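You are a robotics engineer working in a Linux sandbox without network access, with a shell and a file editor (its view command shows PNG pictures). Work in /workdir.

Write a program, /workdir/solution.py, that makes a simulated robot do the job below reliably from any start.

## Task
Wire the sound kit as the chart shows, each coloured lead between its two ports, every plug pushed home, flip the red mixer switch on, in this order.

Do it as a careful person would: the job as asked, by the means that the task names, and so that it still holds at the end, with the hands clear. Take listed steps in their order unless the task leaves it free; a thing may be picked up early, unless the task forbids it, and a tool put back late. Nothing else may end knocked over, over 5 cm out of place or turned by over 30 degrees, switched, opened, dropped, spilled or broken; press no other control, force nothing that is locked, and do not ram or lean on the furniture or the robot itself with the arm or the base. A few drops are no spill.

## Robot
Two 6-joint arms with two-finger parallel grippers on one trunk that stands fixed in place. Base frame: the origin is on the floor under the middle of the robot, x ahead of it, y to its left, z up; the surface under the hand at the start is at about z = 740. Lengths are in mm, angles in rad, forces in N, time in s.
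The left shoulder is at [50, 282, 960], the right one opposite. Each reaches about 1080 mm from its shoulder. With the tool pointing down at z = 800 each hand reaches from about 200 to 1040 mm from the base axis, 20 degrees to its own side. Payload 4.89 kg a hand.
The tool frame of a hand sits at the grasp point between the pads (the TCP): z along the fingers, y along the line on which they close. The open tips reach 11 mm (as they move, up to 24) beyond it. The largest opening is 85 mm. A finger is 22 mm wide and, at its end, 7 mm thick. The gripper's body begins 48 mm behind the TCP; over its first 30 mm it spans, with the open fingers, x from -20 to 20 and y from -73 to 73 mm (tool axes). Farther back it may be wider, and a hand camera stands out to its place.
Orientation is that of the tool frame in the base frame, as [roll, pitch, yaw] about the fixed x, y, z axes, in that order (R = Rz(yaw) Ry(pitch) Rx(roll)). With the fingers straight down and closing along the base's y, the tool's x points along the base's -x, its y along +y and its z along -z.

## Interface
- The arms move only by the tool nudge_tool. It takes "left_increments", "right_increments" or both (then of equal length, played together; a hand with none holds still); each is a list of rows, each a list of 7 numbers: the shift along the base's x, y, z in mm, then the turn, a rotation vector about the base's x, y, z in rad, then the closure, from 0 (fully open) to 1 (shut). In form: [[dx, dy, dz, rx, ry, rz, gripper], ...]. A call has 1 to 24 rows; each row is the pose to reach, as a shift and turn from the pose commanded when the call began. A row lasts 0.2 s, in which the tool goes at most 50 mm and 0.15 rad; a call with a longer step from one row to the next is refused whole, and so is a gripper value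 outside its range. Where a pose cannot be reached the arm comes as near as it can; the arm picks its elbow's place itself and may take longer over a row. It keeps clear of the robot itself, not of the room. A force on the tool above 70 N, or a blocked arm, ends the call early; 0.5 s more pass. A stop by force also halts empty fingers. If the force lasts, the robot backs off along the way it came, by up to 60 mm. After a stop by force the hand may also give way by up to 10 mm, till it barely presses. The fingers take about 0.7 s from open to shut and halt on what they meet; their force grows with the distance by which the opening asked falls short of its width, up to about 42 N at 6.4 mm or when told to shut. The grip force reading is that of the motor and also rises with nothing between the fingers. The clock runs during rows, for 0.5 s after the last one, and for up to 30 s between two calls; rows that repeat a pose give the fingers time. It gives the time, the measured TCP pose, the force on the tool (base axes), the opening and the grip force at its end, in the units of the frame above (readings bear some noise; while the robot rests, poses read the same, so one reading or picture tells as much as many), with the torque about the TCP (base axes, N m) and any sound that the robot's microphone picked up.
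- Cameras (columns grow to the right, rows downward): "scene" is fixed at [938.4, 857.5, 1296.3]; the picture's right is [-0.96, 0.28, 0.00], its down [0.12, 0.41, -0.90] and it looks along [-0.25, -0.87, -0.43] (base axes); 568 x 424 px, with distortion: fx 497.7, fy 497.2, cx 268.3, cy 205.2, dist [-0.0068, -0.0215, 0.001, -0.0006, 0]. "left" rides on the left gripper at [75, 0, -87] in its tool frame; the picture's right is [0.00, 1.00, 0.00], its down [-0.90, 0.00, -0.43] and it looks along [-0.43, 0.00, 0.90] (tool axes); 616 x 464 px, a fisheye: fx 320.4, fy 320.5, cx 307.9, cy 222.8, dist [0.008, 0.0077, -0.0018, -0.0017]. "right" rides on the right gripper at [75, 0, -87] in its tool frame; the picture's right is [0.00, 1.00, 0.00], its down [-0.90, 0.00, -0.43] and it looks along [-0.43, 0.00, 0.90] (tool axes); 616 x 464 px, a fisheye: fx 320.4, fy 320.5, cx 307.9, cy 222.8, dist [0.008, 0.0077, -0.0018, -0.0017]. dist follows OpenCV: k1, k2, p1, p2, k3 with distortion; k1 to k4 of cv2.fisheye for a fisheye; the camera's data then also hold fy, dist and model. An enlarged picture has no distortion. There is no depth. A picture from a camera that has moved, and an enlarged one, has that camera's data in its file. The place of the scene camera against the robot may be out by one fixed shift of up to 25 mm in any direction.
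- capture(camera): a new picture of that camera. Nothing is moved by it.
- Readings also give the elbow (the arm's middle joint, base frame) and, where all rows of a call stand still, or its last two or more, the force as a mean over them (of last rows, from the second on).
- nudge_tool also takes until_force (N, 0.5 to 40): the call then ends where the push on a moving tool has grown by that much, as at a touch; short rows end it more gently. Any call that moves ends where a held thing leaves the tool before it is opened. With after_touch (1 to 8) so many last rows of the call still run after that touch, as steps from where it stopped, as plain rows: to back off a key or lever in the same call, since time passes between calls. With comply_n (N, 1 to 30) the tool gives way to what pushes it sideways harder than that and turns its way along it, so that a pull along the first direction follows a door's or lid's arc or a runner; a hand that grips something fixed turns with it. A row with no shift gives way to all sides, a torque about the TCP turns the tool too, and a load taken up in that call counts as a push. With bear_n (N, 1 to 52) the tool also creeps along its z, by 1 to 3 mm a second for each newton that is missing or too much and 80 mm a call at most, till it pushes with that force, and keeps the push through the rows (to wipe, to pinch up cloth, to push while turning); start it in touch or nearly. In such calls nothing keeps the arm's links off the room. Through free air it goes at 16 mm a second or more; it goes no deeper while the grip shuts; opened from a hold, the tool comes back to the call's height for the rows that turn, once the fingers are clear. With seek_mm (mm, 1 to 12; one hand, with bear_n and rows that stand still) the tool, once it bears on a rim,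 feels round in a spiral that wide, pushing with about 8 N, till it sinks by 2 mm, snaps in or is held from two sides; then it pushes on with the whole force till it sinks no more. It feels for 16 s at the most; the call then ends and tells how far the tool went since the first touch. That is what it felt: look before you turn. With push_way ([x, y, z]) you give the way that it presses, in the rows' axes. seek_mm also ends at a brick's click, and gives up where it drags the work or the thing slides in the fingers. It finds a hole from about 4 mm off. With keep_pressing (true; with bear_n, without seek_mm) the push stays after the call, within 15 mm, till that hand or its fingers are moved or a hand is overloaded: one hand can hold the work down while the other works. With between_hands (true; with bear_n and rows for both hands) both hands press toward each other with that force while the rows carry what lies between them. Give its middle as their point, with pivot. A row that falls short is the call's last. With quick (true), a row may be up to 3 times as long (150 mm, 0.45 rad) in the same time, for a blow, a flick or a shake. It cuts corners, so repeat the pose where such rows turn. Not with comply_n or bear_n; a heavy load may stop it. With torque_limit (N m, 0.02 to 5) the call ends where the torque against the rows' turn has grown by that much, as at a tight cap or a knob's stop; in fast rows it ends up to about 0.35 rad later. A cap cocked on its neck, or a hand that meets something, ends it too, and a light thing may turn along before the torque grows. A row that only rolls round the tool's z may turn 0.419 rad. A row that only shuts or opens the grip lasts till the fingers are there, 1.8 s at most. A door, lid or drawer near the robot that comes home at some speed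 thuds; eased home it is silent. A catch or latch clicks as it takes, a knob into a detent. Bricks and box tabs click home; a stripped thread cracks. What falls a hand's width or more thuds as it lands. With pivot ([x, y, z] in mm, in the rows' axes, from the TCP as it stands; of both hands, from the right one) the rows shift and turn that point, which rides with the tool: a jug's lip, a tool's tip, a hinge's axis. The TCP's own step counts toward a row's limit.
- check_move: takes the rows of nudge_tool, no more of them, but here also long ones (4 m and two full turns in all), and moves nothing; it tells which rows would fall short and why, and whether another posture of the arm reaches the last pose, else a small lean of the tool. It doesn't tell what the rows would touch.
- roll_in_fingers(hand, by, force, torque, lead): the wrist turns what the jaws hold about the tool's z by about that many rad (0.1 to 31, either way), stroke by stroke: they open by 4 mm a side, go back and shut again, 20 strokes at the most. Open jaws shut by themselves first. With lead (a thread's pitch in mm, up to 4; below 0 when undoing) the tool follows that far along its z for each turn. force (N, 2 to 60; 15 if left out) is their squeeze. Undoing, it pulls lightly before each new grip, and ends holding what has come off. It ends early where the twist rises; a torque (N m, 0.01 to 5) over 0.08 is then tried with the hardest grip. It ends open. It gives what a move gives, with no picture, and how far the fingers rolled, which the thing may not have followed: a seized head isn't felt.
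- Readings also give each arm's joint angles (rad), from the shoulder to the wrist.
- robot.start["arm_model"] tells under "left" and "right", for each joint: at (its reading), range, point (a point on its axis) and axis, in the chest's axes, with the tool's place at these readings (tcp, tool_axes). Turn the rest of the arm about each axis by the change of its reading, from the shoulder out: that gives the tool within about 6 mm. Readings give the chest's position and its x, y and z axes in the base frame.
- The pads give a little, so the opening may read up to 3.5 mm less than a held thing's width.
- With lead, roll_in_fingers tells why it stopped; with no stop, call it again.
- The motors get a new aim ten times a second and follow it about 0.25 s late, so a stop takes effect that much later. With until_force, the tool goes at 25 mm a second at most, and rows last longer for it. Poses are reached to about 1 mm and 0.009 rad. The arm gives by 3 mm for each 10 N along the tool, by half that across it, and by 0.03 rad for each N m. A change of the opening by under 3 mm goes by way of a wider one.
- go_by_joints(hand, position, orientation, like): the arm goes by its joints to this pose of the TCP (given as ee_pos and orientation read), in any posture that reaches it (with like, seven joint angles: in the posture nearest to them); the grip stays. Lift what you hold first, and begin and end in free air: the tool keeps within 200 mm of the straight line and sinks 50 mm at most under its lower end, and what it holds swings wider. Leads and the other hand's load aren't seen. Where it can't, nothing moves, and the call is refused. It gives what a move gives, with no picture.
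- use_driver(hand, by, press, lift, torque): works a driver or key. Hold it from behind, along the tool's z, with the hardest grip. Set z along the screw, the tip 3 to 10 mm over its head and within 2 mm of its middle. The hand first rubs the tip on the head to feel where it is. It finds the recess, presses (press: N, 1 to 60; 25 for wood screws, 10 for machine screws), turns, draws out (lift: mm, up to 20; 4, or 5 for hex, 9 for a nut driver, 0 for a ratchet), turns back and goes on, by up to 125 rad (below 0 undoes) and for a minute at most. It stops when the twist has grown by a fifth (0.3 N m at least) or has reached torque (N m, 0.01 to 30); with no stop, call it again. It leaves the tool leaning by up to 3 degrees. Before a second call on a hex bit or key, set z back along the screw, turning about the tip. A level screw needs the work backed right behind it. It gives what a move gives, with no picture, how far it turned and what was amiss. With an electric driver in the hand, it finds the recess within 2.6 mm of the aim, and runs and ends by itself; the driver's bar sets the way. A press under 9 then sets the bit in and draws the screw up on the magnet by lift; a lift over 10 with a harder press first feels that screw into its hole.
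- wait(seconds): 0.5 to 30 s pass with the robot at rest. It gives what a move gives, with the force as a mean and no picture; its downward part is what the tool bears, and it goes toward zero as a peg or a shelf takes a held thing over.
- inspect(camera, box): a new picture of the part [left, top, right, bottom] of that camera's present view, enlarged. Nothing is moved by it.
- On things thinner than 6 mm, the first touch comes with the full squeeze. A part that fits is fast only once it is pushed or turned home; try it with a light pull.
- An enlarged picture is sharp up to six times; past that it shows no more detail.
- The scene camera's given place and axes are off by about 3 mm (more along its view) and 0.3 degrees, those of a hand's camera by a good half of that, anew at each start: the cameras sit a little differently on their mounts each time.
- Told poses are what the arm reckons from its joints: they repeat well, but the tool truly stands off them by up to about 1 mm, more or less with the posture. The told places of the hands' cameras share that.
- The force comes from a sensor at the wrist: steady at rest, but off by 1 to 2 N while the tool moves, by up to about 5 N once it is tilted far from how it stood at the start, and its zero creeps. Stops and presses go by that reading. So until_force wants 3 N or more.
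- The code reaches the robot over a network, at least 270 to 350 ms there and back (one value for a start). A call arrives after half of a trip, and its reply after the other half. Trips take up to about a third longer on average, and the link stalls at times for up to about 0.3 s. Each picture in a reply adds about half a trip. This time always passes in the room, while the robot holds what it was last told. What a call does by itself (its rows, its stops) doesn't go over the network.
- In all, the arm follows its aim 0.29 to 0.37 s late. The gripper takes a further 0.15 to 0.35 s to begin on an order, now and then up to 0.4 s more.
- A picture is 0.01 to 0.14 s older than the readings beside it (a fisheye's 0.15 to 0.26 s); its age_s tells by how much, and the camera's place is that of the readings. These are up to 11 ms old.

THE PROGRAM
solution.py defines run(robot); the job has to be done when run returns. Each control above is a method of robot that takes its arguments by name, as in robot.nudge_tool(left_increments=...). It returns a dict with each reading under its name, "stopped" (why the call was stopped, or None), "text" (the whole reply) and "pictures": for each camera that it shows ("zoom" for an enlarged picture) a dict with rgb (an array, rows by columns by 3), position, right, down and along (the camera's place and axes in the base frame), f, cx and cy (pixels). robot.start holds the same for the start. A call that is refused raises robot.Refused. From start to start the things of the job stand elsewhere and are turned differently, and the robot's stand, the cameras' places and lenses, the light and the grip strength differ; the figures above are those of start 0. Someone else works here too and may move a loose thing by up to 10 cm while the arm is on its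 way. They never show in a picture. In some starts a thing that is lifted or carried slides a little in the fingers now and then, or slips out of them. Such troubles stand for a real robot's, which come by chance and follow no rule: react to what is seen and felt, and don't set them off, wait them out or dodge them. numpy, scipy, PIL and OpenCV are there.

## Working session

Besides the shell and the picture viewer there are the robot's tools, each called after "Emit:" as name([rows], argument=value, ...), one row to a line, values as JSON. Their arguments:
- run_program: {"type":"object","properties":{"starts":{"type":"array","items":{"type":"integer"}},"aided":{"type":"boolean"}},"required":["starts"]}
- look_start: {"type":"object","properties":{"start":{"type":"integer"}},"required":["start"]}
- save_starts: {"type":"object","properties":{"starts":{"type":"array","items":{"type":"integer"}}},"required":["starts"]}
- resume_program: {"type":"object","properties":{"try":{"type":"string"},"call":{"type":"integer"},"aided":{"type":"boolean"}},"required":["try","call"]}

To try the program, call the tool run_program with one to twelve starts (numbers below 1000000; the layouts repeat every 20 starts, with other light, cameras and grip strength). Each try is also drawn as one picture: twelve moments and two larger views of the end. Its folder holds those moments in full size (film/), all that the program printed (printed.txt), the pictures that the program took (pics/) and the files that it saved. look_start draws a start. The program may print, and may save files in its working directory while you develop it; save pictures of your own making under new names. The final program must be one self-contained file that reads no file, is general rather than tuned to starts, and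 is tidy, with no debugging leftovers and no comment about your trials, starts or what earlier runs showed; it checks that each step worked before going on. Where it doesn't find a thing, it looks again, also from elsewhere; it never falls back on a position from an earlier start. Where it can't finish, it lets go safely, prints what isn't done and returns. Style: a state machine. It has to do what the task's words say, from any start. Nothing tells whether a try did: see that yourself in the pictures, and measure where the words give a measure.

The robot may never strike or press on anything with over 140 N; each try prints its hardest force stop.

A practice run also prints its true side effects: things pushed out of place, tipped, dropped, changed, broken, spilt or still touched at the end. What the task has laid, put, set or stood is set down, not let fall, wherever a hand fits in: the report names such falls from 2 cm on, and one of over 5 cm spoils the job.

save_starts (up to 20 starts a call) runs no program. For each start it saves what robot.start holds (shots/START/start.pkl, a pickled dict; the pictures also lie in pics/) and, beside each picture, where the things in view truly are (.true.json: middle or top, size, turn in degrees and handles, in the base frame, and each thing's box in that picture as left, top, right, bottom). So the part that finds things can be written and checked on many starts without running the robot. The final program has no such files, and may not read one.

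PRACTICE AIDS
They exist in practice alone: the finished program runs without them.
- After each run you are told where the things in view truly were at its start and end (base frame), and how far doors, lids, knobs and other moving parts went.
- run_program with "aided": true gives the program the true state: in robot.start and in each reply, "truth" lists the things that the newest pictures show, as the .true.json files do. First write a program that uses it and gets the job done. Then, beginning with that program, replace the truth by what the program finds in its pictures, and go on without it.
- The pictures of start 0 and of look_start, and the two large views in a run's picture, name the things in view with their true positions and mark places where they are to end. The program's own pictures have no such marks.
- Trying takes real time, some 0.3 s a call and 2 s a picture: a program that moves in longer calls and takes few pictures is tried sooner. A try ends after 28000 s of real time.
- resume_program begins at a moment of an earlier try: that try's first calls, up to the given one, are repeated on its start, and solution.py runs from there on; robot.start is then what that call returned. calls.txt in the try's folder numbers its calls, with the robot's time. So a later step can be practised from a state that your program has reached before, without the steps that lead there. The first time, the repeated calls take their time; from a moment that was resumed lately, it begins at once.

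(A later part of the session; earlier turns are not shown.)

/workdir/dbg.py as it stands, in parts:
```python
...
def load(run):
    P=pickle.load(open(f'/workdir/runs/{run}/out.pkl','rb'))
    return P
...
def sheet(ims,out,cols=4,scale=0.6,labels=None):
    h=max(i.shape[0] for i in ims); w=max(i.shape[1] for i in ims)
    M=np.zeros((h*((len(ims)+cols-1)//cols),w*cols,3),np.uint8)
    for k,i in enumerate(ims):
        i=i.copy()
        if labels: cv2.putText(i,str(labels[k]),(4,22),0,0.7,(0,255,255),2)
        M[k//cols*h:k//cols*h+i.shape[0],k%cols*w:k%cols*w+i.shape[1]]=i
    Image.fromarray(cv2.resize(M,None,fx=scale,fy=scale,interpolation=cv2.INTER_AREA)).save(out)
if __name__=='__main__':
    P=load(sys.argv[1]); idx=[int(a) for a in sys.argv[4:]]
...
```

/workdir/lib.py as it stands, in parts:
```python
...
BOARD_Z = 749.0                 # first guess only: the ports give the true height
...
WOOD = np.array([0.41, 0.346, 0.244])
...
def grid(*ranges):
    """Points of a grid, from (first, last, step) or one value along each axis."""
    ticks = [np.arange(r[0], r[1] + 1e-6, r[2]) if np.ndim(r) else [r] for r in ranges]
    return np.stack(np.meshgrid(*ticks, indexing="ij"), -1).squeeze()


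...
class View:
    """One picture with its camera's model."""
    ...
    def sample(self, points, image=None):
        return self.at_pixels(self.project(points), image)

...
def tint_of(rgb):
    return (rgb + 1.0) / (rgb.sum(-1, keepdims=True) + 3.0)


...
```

View /workdir/tmp/m.png

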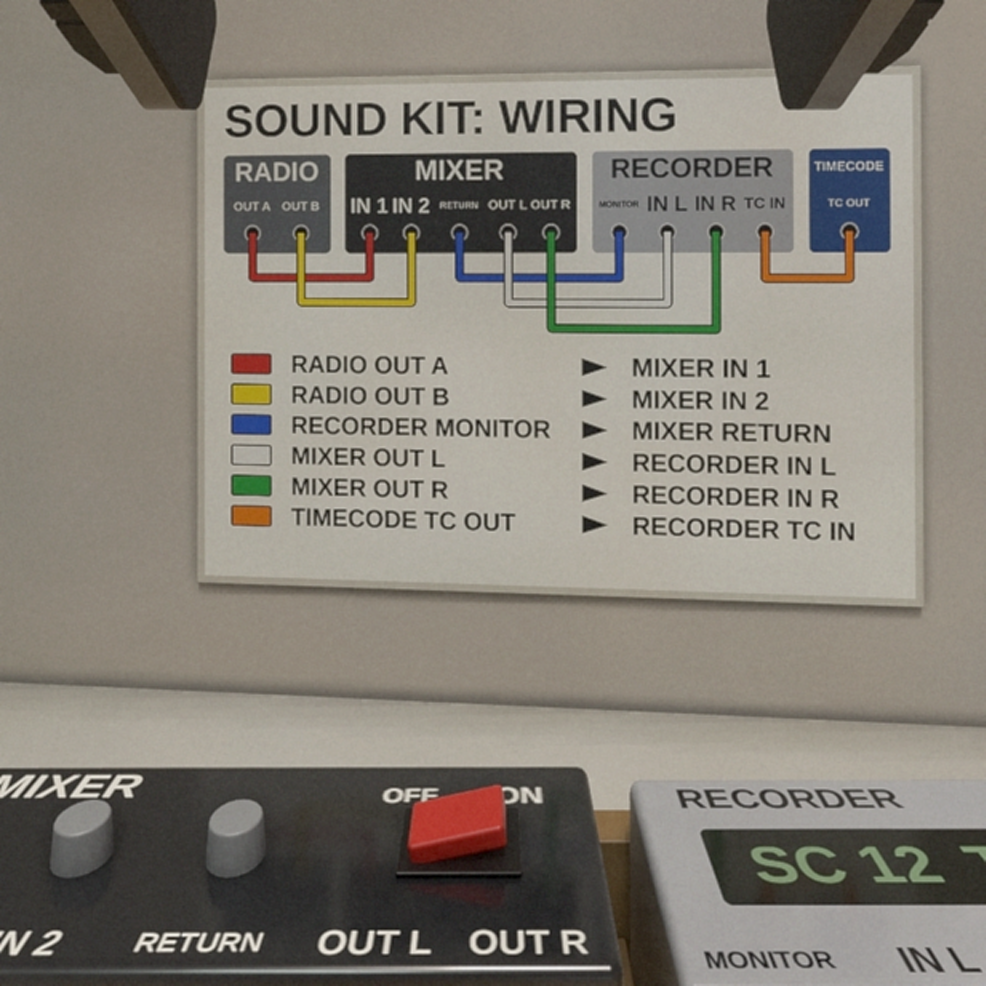

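Emit:
run_program(starts=[150020,163841,207402,281963,319524,355085,447646,502207,588768,673329,714890,826451])

```text
start 150020: the program ran to its end; ended at 751 s after 338 calls; force stops 0; side effects: none; picture: runs/028_start150020/film.png
truly, at the start (base frame, mm): red lead middle [701.0, 147.0, 752.0]; red plug middle [796.0, 80.0, 756.0], turned -138.0 degrees; red plug middle [757.0, 45.0, 756.0], turned -138.0 degrees; yellow lead middle [867.0, 297.0, 752.0]; yellow plug middle [962.0, 229.0, 756.0], turned -138.0 degrees; yellow plug middle [924.0, 195.0, 756.0], turned -138.0 degrees; blue lead middle [534.0, -2.0, 752.0]; blue plug middle [624.0, -64.0, 755.0], turned -138.0 degrees; blue plug middle [585.0, -99.0, 755.0], turned -138.0 degrees; white lead middle [784.0, 222.0, 752.0]; white plug middle [879.0, 155.0, 756.0], turned -138.0 degrees; white plug middle [841.0, 120.0, 756.0], turned -138.0 degrees; green lead middle [451.0, -78.0, 752.0]; green plug middle [546.0, -145.0, 756.0], turned -138.0 degrees; green plug middle [507.0, -179.0, 756.0], turned -138.0 degrees; orange lead middle [617.0, 72.0, 752.0]
truly, at the end (base frame, mm): red lead middle [881.0, 217.0, 767.0]; red plug middle [999.0, 173.0, 781.0], turned -138.0 degrees; red plug middle [910.0, 93.0, 781.0], turned -138.0 degrees; yellow lead middle [848.0, 186.0, 765.0]; yellow plug middle [962.0, 140.0, 781.0], turned -138.0 degrees; yellow plug middle [879.0, 65.0, 781.0], turned -138.0 degrees; blue lead middle [713.0, 61.0, 766.0]; blue plug middle [838.0, 39.0, 781.0], turned -138.0 degrees; blue plug middle [722.0, -65.0, 781.0], turned -138.0 degrees; white lead middle [680.0, 31.0, 764.0]; white plug middle [807.0, 1.0, 781.0], turned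 -138.0 degrees; white plug middle [693.0, -102.0, 781.0], turned -138.0 degrees; green lead middle [639.0, -7.0, 768.0]; green plug middle [776.0, -27.0, 781.0], turned -138.0 degrees; green plug middle [659.0, -133.0, 781.0], turned -138.0 degrees; orange lead middle [518.0, -108.0, 765.0]
All plugs are home and the mixer is on.

start 163841: the program ran to its end; ended at 742 s after 324 calls; force stops 0; side effects: none; picture: runs/028_start163841/film.png
truly, at the start (base frame, mm): red lead middle [698.0, 126.0, 752.0]; red plug middle [796.0, 63.0, 756.0], turned -136.0 degrees; red plug middle [759.0, 27.0, 756.0], turned -136.0 degrees; yellow lead middle [858.0, 283.0, 752.0]; yellow plug middle [956.0, 220.0, 756.0], turned -136.0 degrees; yellow plug middle [919.0, 183.0, 756.0], turned -136.0 degrees; blue lead middle [538.0, -31.0, 752.0]; blue plug middle [630.0, -88.0, 755.0], turned -136.0 degrees; blue plug middle [593.0, -125.0, 755.0], turned -136.0 degrees; white lead middle [778.0, 204.0, 752.0]; white plug middle [876.0, 141.0, 756.0], turned -136.0 degrees; white plug middle [839.0, 105.0, 756.0], turned -136.0 degrees; green lead middle [458.0, -110.0, 752.0]; green plug middle [556.0, -172.0, 756.0], turned -136.0 degrees; green plug middle [519.0, -209.0, 756.0], turned -136.0 degrees; orange lead middle [618.0, 48.0, 752.0]
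truly, at the end (base frame, mm): red lead middle [874.0, 203.0, 767.0]; red plug middle [995.0, 165.0, 781.0], turned -135.0 degrees; red plug middle [909.0, 81.0, 781.0], turned -136.0 degrees; yellow lead middle [842.0, 171.0, 765.0]; yellow plug middle [959.0, 130.0, 781.0], turned -136.0 degrees; yellow plug middle [879.0, 51.0, 781.0], turned -136.0 degrees; blue lead middle [713.0, 40.0, 766.0]; blue plug middle [839.0, 23.0, 781.0], turned -135.0 degrees; blue plug middle [727.0, -86.0, 781.0], turned -136.0 degrees; white lead middle [682.0, 9.0, 764.0]; white plug middle [810.0, -16.0, 781.0], turned -136.0 degrees; white plug middle [700.0, -124.0, 781.0], turned -136.0 degrees; green lead middle [642.0, -31.0, 768.0]; green plug middle [780.0, -45.0, 781.0], turned -135.0 degrees; green plug middle [667.0, -156.0, 781.0], turned -135.0 degrees; orange lead middle [527.0, -137.0, 765.0]
All plugs are home and the mixer is on.

start 207402: the program ran to its end; ended at 774 s after 329 calls; force stops 0; side effects: none; picture: runs/028_start207402/film.png
truly, at the start (base frame, mm): red lead middle [676.0, 145.0, 752.0]; red plug middle [770.0, 77.0, 756.0], turned -139.0 degrees; red plug middle [731.0, 43.0, 756.0], turned -139.0 degrees; yellow lead middle [845.0, 293.0, 752.0]; yellow plug middle [939.0, 224.0, 756.0], turned -139.0 degrees; yellow plug middle [900.0, 190.0, 756.0], turned -139.0 degrees; blue lead middle [507.0, -2.0, 752.0]; blue plug middle [596.0, -65.0, 755.0], turned -139.0 degrees; blue plug middle [557.0, -99.0, 755.0], turned -139.0 degrees; white lead middle [761.0, 219.0, 752.0]; white plug middle [855.0, 150.0, 756.0], turned -139.0 degrees; white plug middle [816.0, 116.0, 756.0], turned -139.0 degrees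; green lead middle [423.0, -76.0, 752.0]; green plug middle [517.0, -144.0, 756.0], turned -139.0 degrees; green plug middle [478.0, -178.0, 756.0], turned -139.0 degrees; orange lead middle [592.0, 72.0, 752.0]
truly, at the end (base frame, mm): red lead middle [857.0, 212.0, 767.0]; red plug middle [975.0, 167.0, 781.0], turned -139.0 degrees; red plug middle [885.0, 88.0, 781.0], turned -139.0 degrees; yellow lead middle [823.0, 182.0, 765.0]; yellow plug middle [937.0, 134.0, 781.0], turned -139.0 degrees; yellow plug middle [853.0, 60.0, 781.0], turned -139.0 degrees; blue lead middle [687.0, 58.0, 766.0]; blue plug middle [811.0, 34.0, 781.0], turned -139.0 degrees; blue plug middle [694.0, -68.0, 781.0], turned -139.0 degrees; white lead middle [654.0, 30.0, 764.0]; white plug middle [781.0, -3.0, 781.0], turned -139.0 degrees; white plug middle [664.0, -104.0, 781.0], turned -139.0 degrees; green lead middle [613.0, -8.0, 768.0]; green plug middle [749.0, -31.0, 781.0], turned -139.0 degrees; green plug middle [630.0, -135.0, 781.0], turned -139.0 degrees; orange lead middle [489.0, -109.0, 765.0]
All plugs are home and the mixer is on.

start 281963: the program ran to its end; ended at 745 s after 340 calls; force stops 0; side effects: none; picture: runs/028_start281963/film.png
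truly, at the start (base frame, mm): red lead middle [722.0, 254.0, 752.0]; red plug middle [817.0, 186.0, 756.0], turned -138.0 degrees; red plug middle [778.0, 151.0, 756.0], turned -138.0 degrees; yellow lead middle [889.0, 402.0, 752.0]; yellow plug middle [984.0, 335.0, 756.0], turned -138.0 degrees; yellow plug middle [946.0, 300.0, 756.0], turned -138.0 degrees; blue lead middle [555.0, 105.0, 752.0]; blue plug middle [645.0, 43.0, 755.0], turned -138.0 degrees; blue plug middle [606.0, 8.0, 755.0], turned -138.0 degrees; white lead middle [806.0, 328.0, 752.0]; white plug middle [901.0, 260.0, 756.0], turned -138.0 degrees; white plug middle [862.0, 226.0, 756.0], turned -138.0 degrees; green lead middle [472.0, 30.0, 752.0]; green plug middle [566.0, -38.0, 756.0], turned -138.0 degrees; green plug middle [528.0, -72.0, 756.0], turned -138.0 degrees; orange lead middle [639.0, 179.0, 752.0]
truly, at the end (base frame, mm): red lead middle [903.0, 322.0, 767.0]; red plug middle [1021.0, 278.0, 781.0], turned -138.0 degrees; red plug middle [932.0, 198.0, 781.0], turned -138.0 degrees; yellow lead middle [869.0, 292.0, 765.0]; yellow plug middle [984.0, 245.0, 781.0], turned -138.0 degrees; yellow plug middle [900.0, 170.0, 781.0], turned -138.0 degrees; blue lead middle [734.0, 167.0, 766.0]; blue plug middle [859.0, 144.0, 781.0], turned -138.0 degrees; blue plug middle [743.0, 40.0, 781.0], turned -139.0 degrees; white lead middle [701.0, 137.0, 764.0]; white plug middle [829.0, 106.0, 781.0], turned -138.0 degrees; white plug middle [714.0, 4.0, 781.0], turned -138.0 degrees; green lead middle [661.0, 100.0, 768.0]; green plug middle [797.0, 78.0, 781.0], turned -138.0 degrees; green plug middle [679.0, -27.0, 781.0], turned -139.0 degrees; orange lead middle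 [540.0, -1.0, 765.0]
All plugs are home and the mixer is on.

start 319524: the program ran to its end; ended at 16 s after 7 calls; force stops 0; side effects: none; picture: runs/028_start319524/film.png
truly, at the start (base frame, mm): red lead middle [677.0, 126.0, 752.0]; red plug middle [779.0, 70.0, 756.0], turned -132.0 degrees; red plug middle [745.0, 31.0, 756.0], turned -132.0 degrees; yellow lead middle [827.0, 293.0, 752.0]; yellow plug middle [929.0, 236.0, 756.0], turned -132.0 degrees; yellow plug middle [894.0, 198.0, 756.0], turned -132.0 degrees; blue lead middle [528.0, -40.0, 752.0]; blue plug middle [624.0, -92.0, 755.0], turned -132.0 degrees; blue plug middle [589.0, -130.0, 755.0], turned -132.0 degrees; white lead middle [752.0, 209.0, 752.0]; white plug middle [854.0, 153.0, 756.0], turned -132.0 degrees; white plug middle [819.0, 114.0, 756.0], turned -132.0 degrees; green lead middle [453.0, -124.0, 752.0]; green plug middle [555.0, -181.0, 756.0], turned -132.0 degrees; green plug middle [520.0, -219.0, 756.0], turned -132.0 degrees; orange lead middle [603.0, 43.0, 752.0]
truly, at the end (base frame, mm): red lead middle [677.0, 126.0, 752.0]; red plug middle [779.0, 70.0, 756.0], turned -132.0 degrees; red plug middle [745.0, 31.0, 756.0], turned -132.0 degrees; yellow lead middle [827.0, 293.0, 752.0]; yellow plug middle [929.0, 236.0, 756.0], turned -132.0 degrees; yellow plug middle [894.0, 198.0, 756.0], turned -132.0 degrees; blue lead middle [528.0, -40.0, 752.0]; blue plug middle [624.0, -92.0, 755.0], turned -132.0 degrees; blue plug middle [589.0, -130.0, 755.0], turned -132.0 degrees; white lead middle [752.0, 209.0, 752.0]; white plug middle [854.0, 153.0, 756.0], turned -132.0 degrees; white plug middle [819.0, 114.0,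 756.0], turned -132.0 degrees; green lead middle [453.0, -124.0, 752.0]; green plug middle [555.0, -181.0, 756.0], turned -132.0 degrees; green plug middle [520.0, -219.0, 756.0], turned -132.0 degrees; orange lead middle [603.0, 43.0, 752.0]
Stopped: could not find the board
Not done: no plug is home in ports [1, 2, 3, 4, 5, 6, 7, 8, 9, 10, 11, 12] (from the left).
Not done: the mixer is not switched on.

start 355085: the program ran to its end; ended at 739 s after 324 calls; force stops 0; side effects: none; picture: runs/028_start355085/film.png
truly, at the start (base frame, mm): red lead middle [648.0, 178.0, 752.0]; red plug middle [747.0, 116.0, 756.0], turned -134.0 degrees; red plug middle [711.0, 79.0, 756.0], turned -134.0 degrees; yellow lead middle [805.0, 338.0, 752.0]; yellow plug middle [904.0, 277.0, 756.0], turned -134.0 degrees; yellow plug middle [868.0, 240.0, 756.0], turned -134.0 degrees; blue lead middle [491.0, 17.0, 752.0]; blue plug middle [585.0, -38.0, 755.0], turned -134.0 degrees; blue plug middle [549.0, -75.0, 755.0], turned -134.0 degrees; white lead middle [727.0, 257.0, 752.0]; white plug middle [826.0, 197.0, 756.0], turned -134.0 degrees; white plug middle [789.0, 159.0, 756.0], turned -134.0 degrees; green lead middle [414.0, -63.0, 752.0]; green plug middle [513.0, -124.0, 756.0], turned -134.0 degrees; green plug middle [476.0, -161.0, 756.0], turned -134.0 degrees; orange lead middle [570.0, 97.0, 752.0]
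truly, at the end (base frame, mm): red lead middle [823.0, 258.0, 767.0]; red plug middle [944.0, 223.0, 781.0], turned -134.0 degrees; red plug middle [860.0, 137.0, 781.0], turned -134.0 degrees; yellow lead middle [792.0, 226.0, 765.0]; yellow plug middle [909.0, 187.0, 781.0], turned -134.0 degrees; yellow plug middle [831.0, 107.0, 781.0], turned -134.0 degrees; blue lead middle [665.0, 92.0, 766.0]; blue plug middle [792.0, 78.0, 781.0], turned -134.0 degrees; blue plug middle [683.0, -34.0, 781.0], turned -134.0 degrees; white lead middle [635.0, 60.0, 764.0]; white plug middle [764.0, 38.0, 781.0], turned -134.0 degrees; white plug middle [656.0, -72.0, 781.0], turned -135.0 degrees; green lead middle [597.0, 20.0, 768.0]; green plug middle [735.0, 8.0, 781.0], turned -134.0 degrees; green plug middle [624.0, -105.0, 781.0], turned -135.0 degrees; orange lead middle [482.0, -91.0, 765.0]
All plugs are home and the mixer is on.

start 447646: the program ran to its end; ended at 753 s after 335 calls; force stops 0; side effects: none; picture: runs/028_start447646/film.png
truly, at the start (base frame, mm): red lead middle [689.0, 124.0, 752.0]; red plug middle [788.0, 63.0, 756.0], turned -134.0 degrees; red plug middle [752.0, 26.0, 756.0], turned -134.0 degrees; yellow lead middle [845.0, 285.0, 752.0]; yellow plug middle [944.0, 224.0, 756.0], turned -134.0 degrees; yellow plug middle [908.0, 187.0, 756.0], turned -134.0 degrees; blue lead middle [532.0, -36.0, 752.0]; blue plug middle [626.0, -91.0, 755.0], turned -134.0 degrees; blue plug middle [590.0, -129.0, 755.0], turned -134.0 degrees; white lead middle [767.0, 204.0, 752.0]; white plug middle [866.0, 144.0, 756.0], turned -134.0 degrees; white plug middle [830.0, 106.0, 756.0], turned -134.0 degrees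; green lead middle [454.0, -117.0, 752.0]; green plug middle [553.0, -177.0, 756.0], turned -134.0 degrees; green plug middle [517.0, -214.0, 756.0], turned -134.0 degrees; orange lead middle [610.0, 44.0, 752.0]
truly, at the end (base frame, mm): red lead middle [864.0, 205.0, 766.0]; red plug middle [985.0, 170.0, 781.0], turned -134.0 degrees; red plug middle [901.0, 83.0, 781.0], turned -134.0 degrees; yellow lead middle [833.0, 173.0, 765.0]; yellow plug middle [950.0, 134.0, 781.0], turned -134.0 degrees; yellow plug middle [872.0, 53.0, 781.0], turned -134.0 degrees; blue lead middle [706.0, 39.0, 767.0]; blue plug middle [833.0, 25.0, 781.0], turned -134.0 degrees; blue plug middle [724.0, -87.0, 781.0], turned -134.0 degrees; white lead middle [676.0, 6.0, 764.0]; white plug middle [805.0, -15.0, 781.0], turned -134.0 degrees; white plug middle [697.0, -126.0, 781.0], turned -134.0 degrees; green lead middle [637.0, -34.0, 768.0]; green plug middle [776.0, -45.0, 781.0], turned -134.0 degrees; green plug middle [665.0, -159.0, 781.0], turned -134.0 degrees; orange lead middle [522.0, -146.0, 764.0]
All plugs are home and the mixer is on.

start 502207: the program ran to its end; ended at 753 s after 333 calls; force stops 0; side effects: none; picture: runs/028_start502207/film.png
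truly, at the start (base frame, mm): red lead middle [644.0, 202.0, 752.0]; red plug middle [742.0, 137.0, 756.0], turned -136.0 degrees; red plug middle [704.0, 101.0, 756.0], turned -136.0 degrees; yellow lead middle [806.0, 356.0, 752.0]; yellow plug middle [903.0, 293.0, 756.0], turned -136.0 degrees; yellow plug middle [866.0, 257.0, 756.0], turned -136.0 degrees; blue lead middle [483.0, 46.0, 752.0]; blue plug middle [575.0, -12.0, 755.0], turned -136.0 degrees; blue plug middle [537.0, -48.0, 755.0], turned -136.0 degrees; white lead middle [725.0, 279.0, 752.0]; white plug middle [823.0, 215.0, 756.0], turned -136.0 degrees; white plug middle [785.0, 179.0, 756.0], turned -136.0 degrees; green lead middle [402.0, -32.0, 752.0]; green plug middle [500.0, -96.0, 756.0], turned -136.0 degrees; green plug middle [462.0, -132.0, 756.0], turned -136.0 degrees; orange lead middle [564.0, 124.0, 752.0]
truly, at the end (base frame, mm): red lead middle [822.0, 276.0, 766.0]; red plug middle [941.0, 237.0, 781.0], turned -136.0 degrees; red plug middle [855.0, 154.0, 781.0], turned -136.0 degrees; yellow lead middle [789.0, 245.0, 765.0]; yellow plug middle [905.0, 202.0, 781.0], turned -136.0 degrees; yellow plug middle [825.0, 124.0, 781.0], turned -136.0 degrees; blue lead middle [659.0, 115.0, 766.0]; blue plug middle [784.0, 97.0, 781.0], turned -136.0 degrees; blue plug middle [672.0, -11.0, 781.0], turned -136.0 degrees; white lead middle [627.0, 84.0, 764.0]; white plug middle [755.0, 58.0, 781.0], turned -136.0 degrees; white plug middle [644.0, -49.0, 781.0], turned -136.0 degrees; green lead middle [588.0, 45.0, 768.0]; green plug middle [725.0, 29.0, 781.0], turned -136.0 degrees; green plug middle [611.0, -81.0, 781.0], turned -136.0 degrees; orange lead middle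 [470.0, -61.0, 765.0]
All plugs are home and the mixer is on.

start 588768: the program ran to its end; ended at 758 s after 334 calls; force stops 0; side effects: none; picture: runs/028_start588768/film.png
truly, at the start (base frame, mm): red lead middle [648.0, 167.0, 752.0]; red plug middle [752.0, 113.0, 756.0], turned -130.0 degrees; red plug middle [718.0, 74.0, 756.0], turned -130.0 degrees; yellow lead middle [793.0, 338.0, 752.0]; yellow plug middle [897.0, 284.0, 756.0], turned -130.0 degrees; yellow plug middle [863.0, 245.0, 756.0], turned -130.0 degrees; blue lead middle [504.0, -4.0, 752.0]; blue plug middle [601.0, -52.0, 755.0], turned -130.0 degrees; blue plug middle [568.0, -92.0, 755.0], turned -130.0 degrees; white lead middle [721.0, 252.0, 752.0]; white plug middle [824.0, 199.0, 756.0], turned -130.0 degrees; white plug middle [791.0, 159.0, 756.0], turned -130.0 degrees; green lead middle [432.0, -90.0, 752.0]; green plug middle [535.0, -143.0, 756.0], turned -130.0 degrees; green plug middle [501.0, -183.0, 756.0], turned -130.0 degrees; orange lead middle [576.0, 82.0, 752.0]
truly, at the end (base frame, mm): red lead middle [817.0, 259.0, 766.0]; red plug middle [941.0, 233.0, 781.0], turned -130.0 degrees; red plug middle [863.0, 141.0, 781.0], turned -130.0 degrees; yellow lead middle [788.0, 225.0, 765.0]; yellow plug middle [908.0, 195.0, 781.0], turned -130.0 degrees; yellow plug middle [836.0, 109.0, 781.0], turned -130.0 degrees; blue lead middle [672.0, 83.0, 767.0]; blue plug middle [799.0, 78.0, 781.0], turned -130.0 degrees; blue plug middle [698.0, -41.0, 781.0], turned -130.0 degrees; white lead middle [643.0, 49.0, 764.0]; white plug middle [774.0, 36.0, 781.0], turned -130.0 degrees; white plug middle [674.0, -82.0, 781.0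], turned -130.0 degrees; green lead middle [608.0, 5.0, 768.0]; green plug middle [747.0, 4.0, 781.0], turned -130.0 degrees; green plug middle [645.0, -117.0, 781.0], turned -130.0 degrees; orange lead middle [501.0, -114.0, 764.0]
All plugs are home and the mixer is on.

start 673329: the program ran to its end; ended at 719 s after 332 calls; force stops 0; side effects: none; picture: runs/028_start673329/film.png
truly, at the start (base frame, mm): red lead middle [686.0, 209.0, 752.0]; red plug middle [781.0, 142.0, 756.0], turned -138.0 degrees; red plug middle [743.0, 107.0, 756.0], turned -138.0 degrees; yellow lead middle [852.0, 359.0, 752.0]; yellow plug middle [947.0, 293.0, 756.0], turned -138.0 degrees; yellow plug middle [909.0, 258.0, 756.0], turned -138.0 degrees; blue lead middle [520.0, 58.0, 752.0]; blue plug middle [610.0, -3.0, 755.0], turned -138.0 degrees; blue plug middle [572.0, -38.0, 755.0], turned -138.0 degrees; white lead middle [769.0, 284.0, 752.0]; white plug middle [864.0, 217.0, 756.0], turned -138.0 degrees; white plug middle [826.0, 183.0, 756.0], turned -138.0 degrees; green lead middle [437.0, -17.0, 752.0]; green plug middle [533.0, -84.0, 756.0], turned -138.0 degrees; green plug middle [494.0, -119.0, 756.0], turned -138.0 degrees; orange lead middle [603.0, 133.0, 752.0]
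truly, at the end (base frame, mm): red lead middle [866.0, 279.0, 767.0]; red plug middle [984.0, 237.0, 781.0], turned -138.0 degrees; red plug middle [896.0, 156.0, 781.0], turned -138.0 degrees; yellow lead middle [833.0, 249.0, 765.0]; yellow plug middle [947.0, 203.0, 781.0], turned -138.0 degrees; yellow plug middle [864.0, 128.0, 781.0], turned -138.0 degrees; blue lead middle [698.0, 123.0, 766.0]; blue plug middle [823.0, 101.0, 781.0], turned -137.0 degrees; blue plug middle [708.0, -4.0, 781.0], turned -138.0 degrees; white lead middle [666.0, 92.0, 764.0]; white plug middle [793.0, 63.0, 781.0], turned -138.0 degrees; white plug middle [680.0, -41.0, 781.0], turned -138.0 degrees; green lead middle [625.0, 55.0, 768.0]; green plug middle [762.0, 35.0, 781.0], turned -138.0 degrees; green plug middle [646.0, -71.0, 781.0], turned -138.0 degrees; orange lead middle [504.0, -49.0, 765.0]
All plugs are home and the mixer is on.

start 714890: the program ran to its end; ended at 726 s after 326 calls; force stops 0; side effects: none; picture: runs/028_start714890/film.png
truly, at the start (base frame, mm): red lead middle [682.0, 291.0, 752.0]; red plug middle [782.0, 231.0, 756.0], turned -134.0 degrees; red plug middle [746.0, 193.0, 756.0], turned -134.0 degrees; yellow lead middle [837.0, 452.0, 752.0]; yellow plug middle [937.0, 392.0, 756.0], turned -134.0 degrees; yellow plug middle [901.0, 355.0, 756.0], turned -134.0 degrees; blue lead middle [526.0, 130.0, 752.0]; blue plug middle [620.0, 75.0, 755.0], turned -134.0 degrees; blue plug middle [584.0, 38.0, 755.0], turned -134.0 degrees; white lead middle [760.0, 371.0, 752.0]; white plug middle [859.0, 311.0, 756.0], turned -134.0 degrees; white plug middle [823.0, 274.0, 756.0], turned -134.0 degrees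; green lead middle [449.0, 49.0, 752.0]; green plug middle [548.0, -11.0, 756.0], turned -134.0 degrees; green plug middle [512.0, -48.0, 756.0], turned -134.0 degrees; orange lead middle [604.0, 210.0, 752.0]
truly, at the end (base frame, mm): red lead middle [856.0, 373.0, 767.0]; red plug middle [977.0, 338.0, 781.0], turned -134.0 degrees; red plug middle [894.0, 251.0, 781.0], turned -134.0 degrees; yellow lead middle [824.0, 339.0, 765.0]; yellow plug middle [942.0, 302.0, 781.0], turned -134.0 degrees; yellow plug middle [865.0, 221.0, 781.0], turned -134.0 degrees; blue lead middle [699.0, 205.0, 767.0]; blue plug middle [825.0, 192.0, 781.0], turned -134.0 degrees; blue plug middle [717.0, 80.0, 781.0], turned -134.0 degrees; white lead middle [669.0, 173.0, 764.0]; white plug middle [798.0, 152.0, 781.0], turned -134.0 degrees; white plug middle [691.0, 41.0, 781.0], turned -134.0 degrees; green lead middle [630.0, 131.0, 768.0]; green plug middle [769.0, 122.0, 781.0], turned -134.0 degrees; green plug middle [659.0, 8.0, 781.0], turned -134.0 degrees; orange lead middle [515.0, 19.0, 764.0]
All plugs are home and the mixer is on.

start 826451: the program ran to its end; ended at 743 s after 335 calls; force stops 0; side effects: none; picture: runs/028_start826451/film.png
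truly, at the start (base frame, mm): red lead middle [700.0, 139.0, 752.0]; red plug middle [794.0, 70.0, 756.0], turned -139.0 degrees; red plug middle [755.0, 36.0, 756.0], turned -139.0 degrees; yellow lead middle [870.0, 285.0, 752.0]; yellow plug middle [964.0, 216.0, 756.0], turned -139.0 degrees; yellow plug middle [924.0, 182.0, 756.0], turned -139.0 degrees; blue lead middle [530.0, -7.0, 752.0]; blue plug middle [619.0, -70.0, 755.0], turned -139.0 degrees; blue plug middle [579.0, -104.0, 755.0], turned -139.0 degrees; white lead middle [785.0, 212.0, 752.0]; white plug middle [879.0, 143.0, 756.0], turned -139.0 degrees; white plug middle [839.0, 109.0, 756.0], turned -139.0 degrees; green lead middle [446.0, -80.0, 752.0]; green plug middle [539.0, -149.0, 756.0], turned -139.0 degrees; green plug middle [500.0, -183.0, 756.0], turned -139.0 degrees; orange lead middle [615.0, 66.0, 752.0]
truly, at the end (base frame, mm): red lead middle [882.0, 204.0, 766.0]; red plug middle [999.0, 158.0, 781.0], turned -139.0 degrees; red plug middle [908.0, 80.0, 781.0], turned -139.0 degrees; yellow lead middle [847.0, 175.0, 765.0]; yellow plug middle [961.0, 126.0, 781.0], turned -139.0 degrees; yellow plug middle [876.0, 52.0, 781.0], turned -139.0 degrees; blue lead middle [710.0, 52.0, 766.0]; blue plug middle [834.0, 27.0, 781.0], turned -139.0 degrees; blue plug middle [716.0, -74.0, 781.0], turned -139.0 degrees; white lead middle [676.0, 23.0, 764.0]; white plug middle [803.0, -10.0, 781.0], turned -139.0 degrees; white plug middle [686.0, -110.0, 781.0], turned -140.0 degrees; green lead middle [634.0, -14.0, 768.0]; green plug middle [771.0, -38.0, 781.0], turned -139.0 degrees; green plug middle [651.0, -140.0, 781.0], turned -139.0 degrees; orange lead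 middle [510.0, -114.0, 764.0]
All plugs are home and the mixer is on.
```

```bash
cd /workdir; ls runs/028_start319524/pics; python3 - <<'E'
from dbg import *
import glob
fs=sorted(glob.glob('runs/028_start319524/pics/*.png'))
sheet([np.array(Image.open(f).convert('RGB')) for f in fs],'tmp/m.png',3,1.0,[f.split('/')[-1] for f in fs])
E
```

```text
000_left.json
000_left.png
000_right.json
000_right.png
000_scene.json
000_scene.png
004_left.json
004_left.png
006_left.json
006_left.png
009_left.json
009_left.png
```

View /workdir/tmp/m.png

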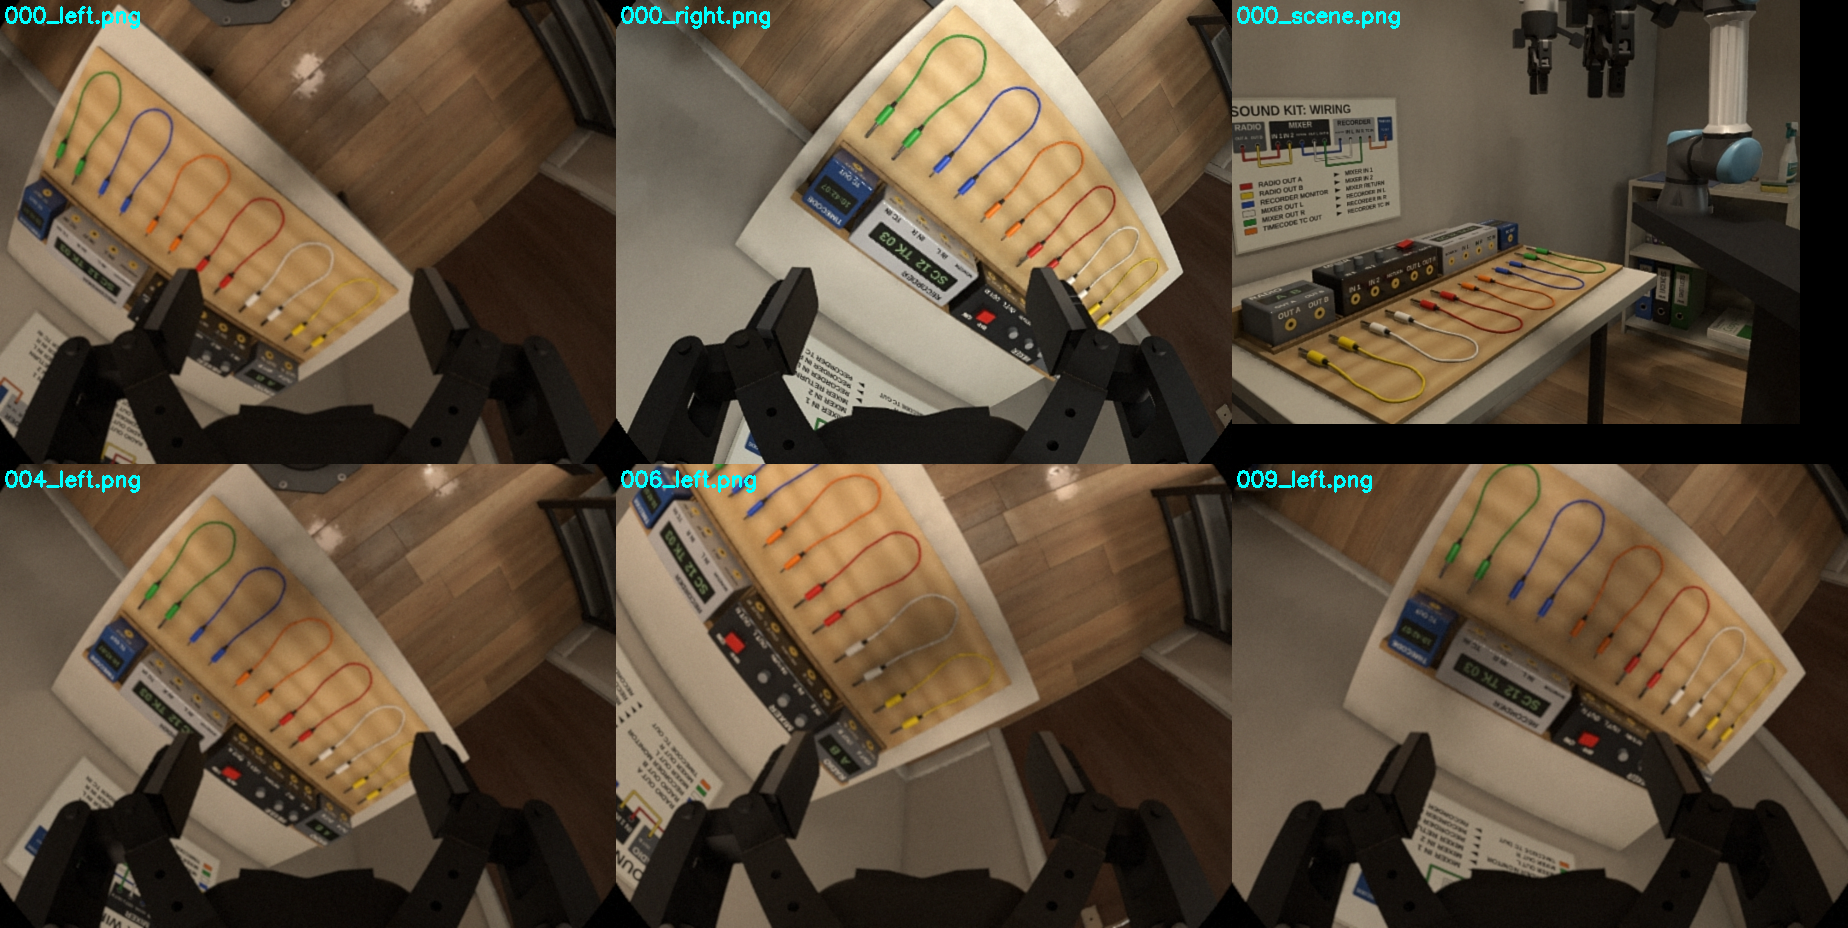

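```bash
cd /workdir && cat > tmp/gk.py <<'E'
import sys,glob,json; sys.path.insert(0,'/workdir')
from dbg import *
def pic(f):
    j=json.load(open(f[:-4]+'.json')); j['rgb']=np.array(Image.open(f).convert('RGB')); return j
if __name__=='__main__':
    fs=sorted(glob.glob('runs/028_start319524/pics/*.png'))
    print({k:v for k,v in pic(fs[0]).items() if k!='rgb'})
    points = grid((100, 1300, 3), (-750, 750, 3), BOARD_Z); ims=[]; tot=0
    for f in fs:
        v=View(pic(f)); rgb=cv2.GaussianBlur(v.rgb,(0,0),1)
        light = rgb.mean(-1) > 0.4 * np.percentile(rgb.mean(-1), 95)
        plain = np.linalg.norm(tint_of(rgb) - 1 / 3, axis=-1) < 0.055
        m=v.sample(points,(light&plain).astype(np.float32)); tot=tot+m
        im=(v.sample(points)*3*WOOD).clip(0,255); im[m>0.5]=im[m>0.5]*0.5+[0,127,0]; ims.append(im.astype(np.uint8))
        c=v.sample(np.array([[[690.,60,749]]])+grid((-20,20,2),(-20,20,2),0)).reshape(-1,3)
        print(f[-12:],np.median(tint_of(c),0).round(3),np.linalg.norm(np.median(tint_of(c),0)-1/3).round(3))
    ims.append(np.repeat((tot>1.5)[...,None],3,2).astype(np.uint8)*255)
    sheet(ims,'tmp/m.png',4,0.9)
E
python3 tmp/gk.py; ls shots | wc -l; du -sh shots runs; df -h /workdir | tail -1
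```

```text
{'position': [440.8, 220.3, 1210.5], 'right': [-0.002, 1.0, -0.0023], 'down': [0.9029, 0.0029, 0.43], 'along': [0.43, -0.0013, -0.9029], 'f': 320.4, 'cx': 307.9, 'cy': 222.8, 'fy': 320.5, 'dist': [0.008, 0.0077, -0.0018, -0.0017], 'model': 'fisheye', 'age_s': 0.2}
000_left.png [0.375 0.332 0.293] 0.057
00_right.png [0.344 0.333 0.322] 0.016
00_scene.png [0.364 0.336 0.3  ] 0.046
004_left.png [0.373 0.332 0.296] 0.054
006_left.png [0.37  0.331 0.299] 0.051
009_left.png [0.379 0.33  0.291] 0.062
20
71M	shots
11G	runs
/dev/vda        252G   13G   69G  16% /
```

View /workdir/tmp/m.png

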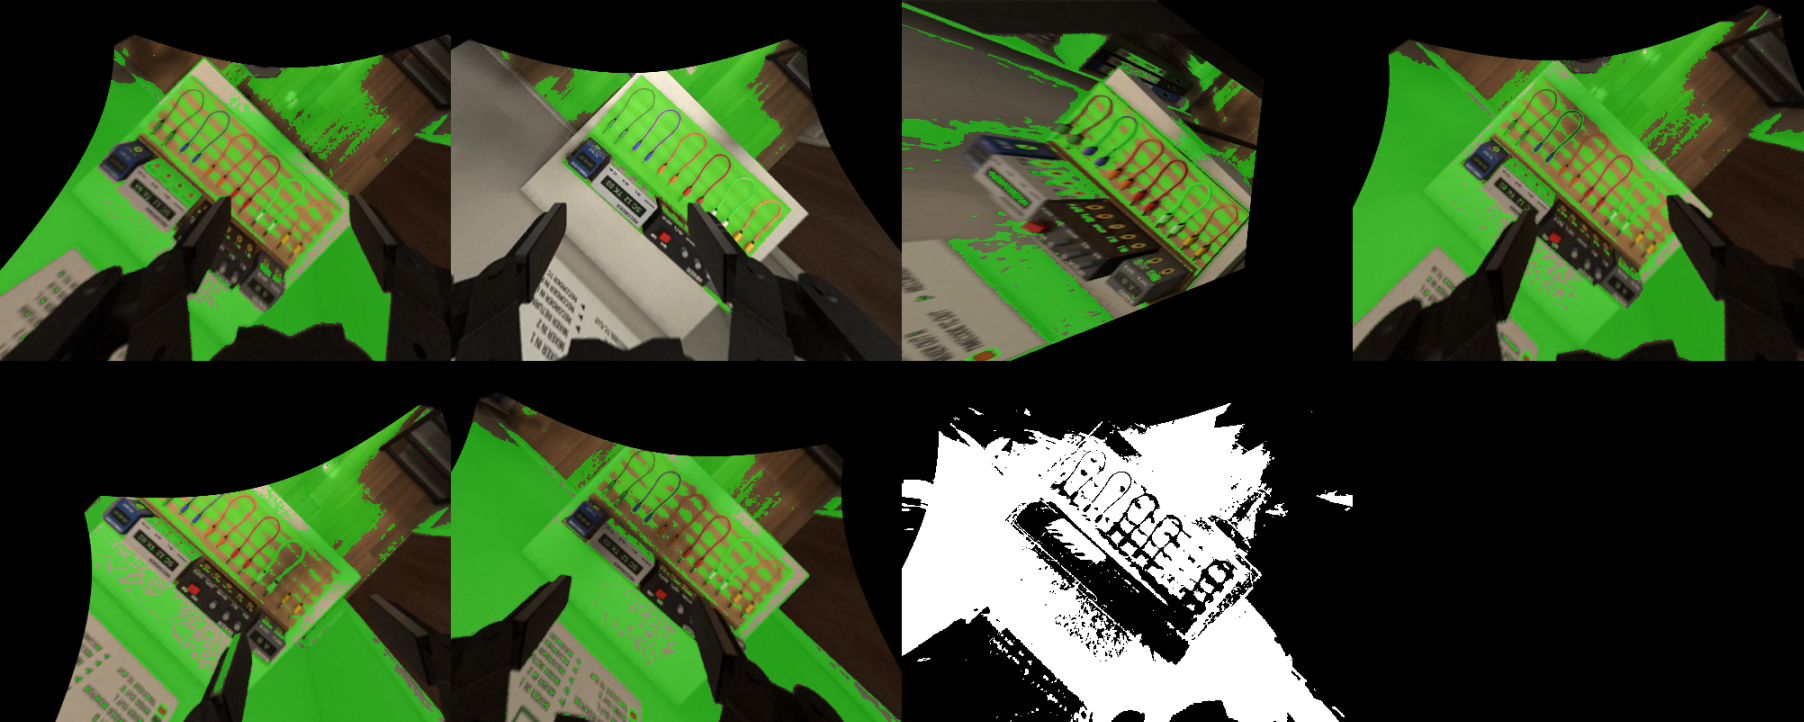

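Emit:
save_starts(starts=[319524,50000,50001,50002,50003,50004,50005,50006,50007,50008,50009,50010,50011,50012,50013,50014,50015,50016,50017,50018])

```text
shots/319524: start.pkl, pics/000_scene.true.json, pics/000_right.true.json, pics/000_left.true.json
shots/50000: start.pkl, pics/000_scene.true.json, pics/000_right.true.json, pics/000_left.true.json
shots/50001: start.pkl, pics/000_scene.true.json, pics/000_right.true.json, pics/000_left.true.json
shots/50002: start.pkl, pics/000_scene.true.json, pics/000_right.true.json, pics/000_left.true.json
shots/50003: start.pkl, pics/000_scene.true.json, pics/000_right.true.json, pics/000_left.true.json
shots/50004: start.pkl, pics/000_scene.true.json, pics/000_right.true.json, pics/000_left.true.json
shots/50005: start.pkl, pics/000_scene.true.json, pics/000_right.true.json, pics/000_left.true.json
shots/50006: start.pkl, pics/000_scene.true.json, pics/000_right.true.json, pics/000_left.true.json
shots/50007: start.pkl, pics/000_scene.true.json, pics/000_right.true.json, pics/000_left.true.json
shots/50008: start.pkl, pics/000_scene.true.json, pics/000_right.true.json, pics/000_left.true.json
shots/50009: start.pkl, pics/000_scene.true.json, pics/000_right.true.json, pics/000_left.true.json
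shots/50010: start.pkl, pics/000_scene.true.json, pics/000_right.true.json, pics/000_left.true.json
shots/50011: start.pkl, pics/000_scene.true.json, pics/000_right.true.json, pics/000_left.true.json
shots/50012: start.pkl, pics/000_scene.true.json, pics/000_right.true.json, pics/000_left.true.json
shots/50013: start.pkl, pics/000_scene.true.json, pics/000_right.true.json, pics/000_left.true.json
shots/50014: start.pkl, pics/000_scene.true.json, pics/000_right.true.json, pics/000_left.true.json
shots/50015: start.pkl, pics/000_scene.true.json, pics/000_right.true.json, pics/000_left.true.json
shots/50016: start.pkl, pics/000_scene.true.json, pics/000_right.true.json, pics/000_left.true.json
shots/50017: start.pkl, pics/000_scene.true.json, pics/000_right.true.json, pics/000_left.true.json
shots/50018: start.pkl, pics/000_scene.true.json, pics/000_right.true.json, pics/000_left.true.json
```

```bash
cd /workdir; ls shots | wc -l; ls shots/319524 shots/319524/pics; python3 -c "
import json; d=json.load(open('shots/319524/pics/000_left.true.json')); d=d if isinstance(d,list) else d.get('things',d); print([(t['name']) for t in d]); print(d[0])"
```

```text
40
shots/319524:
pics
start.pkl

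shots/319524/pics:
000_left.json
000_left.png
000_left.true.json
000_right.json
000_right.png
000_right.true.json
000_scene.json
000_scene.png
000_scene.true.json
['red lead', 'red plug', 'red plug', 'yellow lead', 'yellow plug', 'yellow plug', 'blue lead', 'blue plug', 'blue plug', 'white lead', 'white plug', 'white plug', 'green lead', 'green plug', 'green plug', 'orange lead']
{'name': 'red lead', 'centre': [677.0, 126.0, 752.0], 'corners': [[618.0, 149.0, 751.0], [720.0, 53.0, 756.0], [755.0, 92.0, 756.0], [648.0, 183.0, 751.0]], 'top_z': 756.0, 'box': [210, 197, 285, 274]}
```

Emit:
save_starts(starts=[100,101,102,103,104,105,106,107,108,109,110,111,112,113,114,115,116,117,118,119])

```text
shots/100: start.pkl, pics/000_scene.true.json, pics/000_right.true.json, pics/000_left.true.json
shots/101: start.pkl, pics/000_scene.true.json, pics/000_right.true.json, pics/000_left.true.json
shots/102: start.pkl, pics/000_scene.true.json, pics/000_right.true.json, pics/000_left.true.json
shots/103: start.pkl, pics/000_scene.true.json, pics/000_right.true.json, pics/000_left.true.json
shots/104: start.pkl, pics/000_scene.true.json, pics/000_right.true.json, pics/000_left.true.json
shots/105: start.pkl, pics/000_scene.true.json, pics/000_right.true.json, pics/000_left.true.json
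shots/106: start.pkl, pics/000_scene.true.json, pics/000_right.true.json, pics/000_left.true.json
shots/107: start.pkl, pics/000_scene.true.json, pics/000_right.true.json, pics/000_left.true.json
shots/108: start.pkl, pics/000_scene.true.json, pics/000_right.true.json, pics/000_left.true.json
shots/109: start.pkl, pics/000_scene.true.json, pics/000_right.true.json, pics/000_left.true.json
shots/110: start.pkl, pics/000_scene.true.json, pics/000_right.true.json, pics/000_left.true.json
shots/111: start.pkl, pics/000_scene.true.json, pics/000_right.true.json, pics/000_left.true.json
shots/112: start.pkl, pics/000_scene.true.json, pics/000_right.true.json, pics/000_left.true.json
shots/113: start.pkl, pics/000_scene.true.json, pics/000_right.true.json, pics/000_left.true.json
shots/114: start.pkl, pics/000_scene.true.json, pics/000_right.true.json, pics/000_left.true.json
shots/115: start.pkl, pics/000_scene.true.json, pics/000_right.true.json, pics/000_left.true.json
shots/116: start.pkl, pics/000_scene.true.json, pics/000_right.true.json, pics/000_left.true.json
shots/117: start.pkl, pics/000_scene.true.json, pics/000_right.true.json, pics/000_left.true.json
shots/118: start.pkl, pics/000_scene.true.json, pics/000_right.true.json, pics/000_left.true.json
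shots/119: start.pkl, pics/000_scene.true.json, pics/000_right.true.json, pics/000_left.true.json
```

Emit:
save_starts(starts=[120,121,122,123,124,125,126,127,128,129,130,131,132,133,134,135,136,137,138,139])

```text
shots/120: start.pkl, pics/000_scene.true.json, pics/000_right.true.json, pics/000_left.true.json
shots/121: start.pkl, pics/000_scene.true.json, pics/000_right.true.json, pics/000_left.true.json
shots/122: start.pkl, pics/000_scene.true.json, pics/000_right.true.json, pics/000_left.true.json
shots/123: start.pkl, pics/000_scene.true.json, pics/000_right.true.json, pics/000_left.true.json
shots/124: start.pkl, pics/000_scene.true.json, pics/000_right.true.json, pics/000_left.true.json
shots/125: start.pkl, pics/000_scene.true.json, pics/000_right.true.json, pics/000_left.true.json
shots/126: start.pkl, pics/000_scene.true.json, pics/000_right.true.json, pics/000_left.true.json
shots/127: start.pkl, pics/000_scene.true.json, pics/000_right.true.json, pics/000_left.true.json
shots/128: start.pkl, pics/000_scene.true.json, pics/000_right.true.json, pics/000_left.true.json
shots/129: start.pkl, pics/000_scene.true.json, pics/000_right.true.json, pics/000_left.true.json
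shots/130: start.pkl, pics/000_scene.true.json, pics/000_right.true.json, pics/000_left.true.json
shots/131: start.pkl, pics/000_scene.true.json, pics/000_right.true.json, pics/000_left.true.json
shots/132: start.pkl, pics/000_scene.true.json, pics/000_right.true.json, pics/000_left.true.json
shots/133: start.pkl, pics/000_scene.true.json, pics/000_right.true.json, pics/000_left.true.json
shots/134: start.pkl, pics/000_scene.true.json, pics/000_right.true.json, pics/000_left.true.json
shots/135: start.pkl, pics/000_scene.true.json, pics/000_right.true.json, pics/000_left.true.json
shots/136: start.pkl, pics/000_scene.true.json, pics/000_right.true.json, pics/000_left.true.json
shots/137: start.pkl, pics/000_scene.true.json, pics/000_right.true.json, pics/000_left.true.json
shots/138: start.pkl, pics/000_scene.true.json, pics/000_right.true.json, pics/000_left.true.json
shots/139: start.pkl, pics/000_scene.true.json, pics/000_right.true.json, pics/000_left.true.json
```

Emit:
save_starts(starts=[140,141,142,143,144,145,146,147,148,149,150,151,152,153,154,155,156,157,158,159])

```text
shots/140: start.pkl, pics/000_scene.true.json, pics/000_right.true.json, pics/000_left.true.json
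shots/141: start.pkl, pics/000_scene.true.json, pics/000_right.true.json, pics/000_left.true.json
shots/142: start.pkl, pics/000_scene.true.json, pics/000_right.true.json, pics/000_left.true.json
shots/143: start.pkl, pics/000_scene.true.json, pics/000_right.true.json, pics/000_left.true.json
shots/144: start.pkl, pics/000_scene.true.json, pics/000_right.true.json, pics/000_left.true.json
shots/145: start.pkl, pics/000_scene.true.json, pics/000_right.true.json, pics/000_left.true.json
shots/146: start.pkl, pics/000_scene.true.json, pics/000_right.true.json, pics/000_left.true.json
shots/147: start.pkl, pics/000_scene.true.json, pics/000_right.true.json, pics/000_left.true.json
shots/148: start.pkl, pics/000_scene.true.json, pics/000_right.true.json, pics/000_left.true.json
shots/149: start.pkl, pics/000_scene.true.json, pics/000_right.true.json, pics/000_left.true.json
shots/150: start.pkl, pics/000_scene.true.json, pics/000_right.true.json, pics/000_left.true.json
shots/151: start.pkl, pics/000_scene.true.json, pics/000_right.true.json, pics/000_left.true.json
shots/152: start.pkl, pics/000_scene.true.json, pics/000_right.true.json, pics/000_left.true.json
shots/153: start.pkl, pics/000_scene.true.json, pics/000_right.true.json, pics/000_left.true.json
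shots/154: start.pkl, pics/000_scene.true.json, pics/000_right.true.json, pics/000_left.true.json
shots/155: start.pkl, pics/000_scene.true.json, pics/000_right.true.json, pics/000_left.true.json
shots/156: start.pkl, pics/000_scene.true.json, pics/000_right.true.json, pics/000_left.true.json
shots/157: start.pkl, pics/000_scene.true.json, pics/000_right.true.json, pics/000_left.true.json
shots/158: start.pkl, pics/000_scene.true.json, pics/000_right.true.json, pics/000_left.true.json
shots/159: start.pkl, pics/000_scene.true.json, pics/000_right.true.json, pics/000_left.true.json
```

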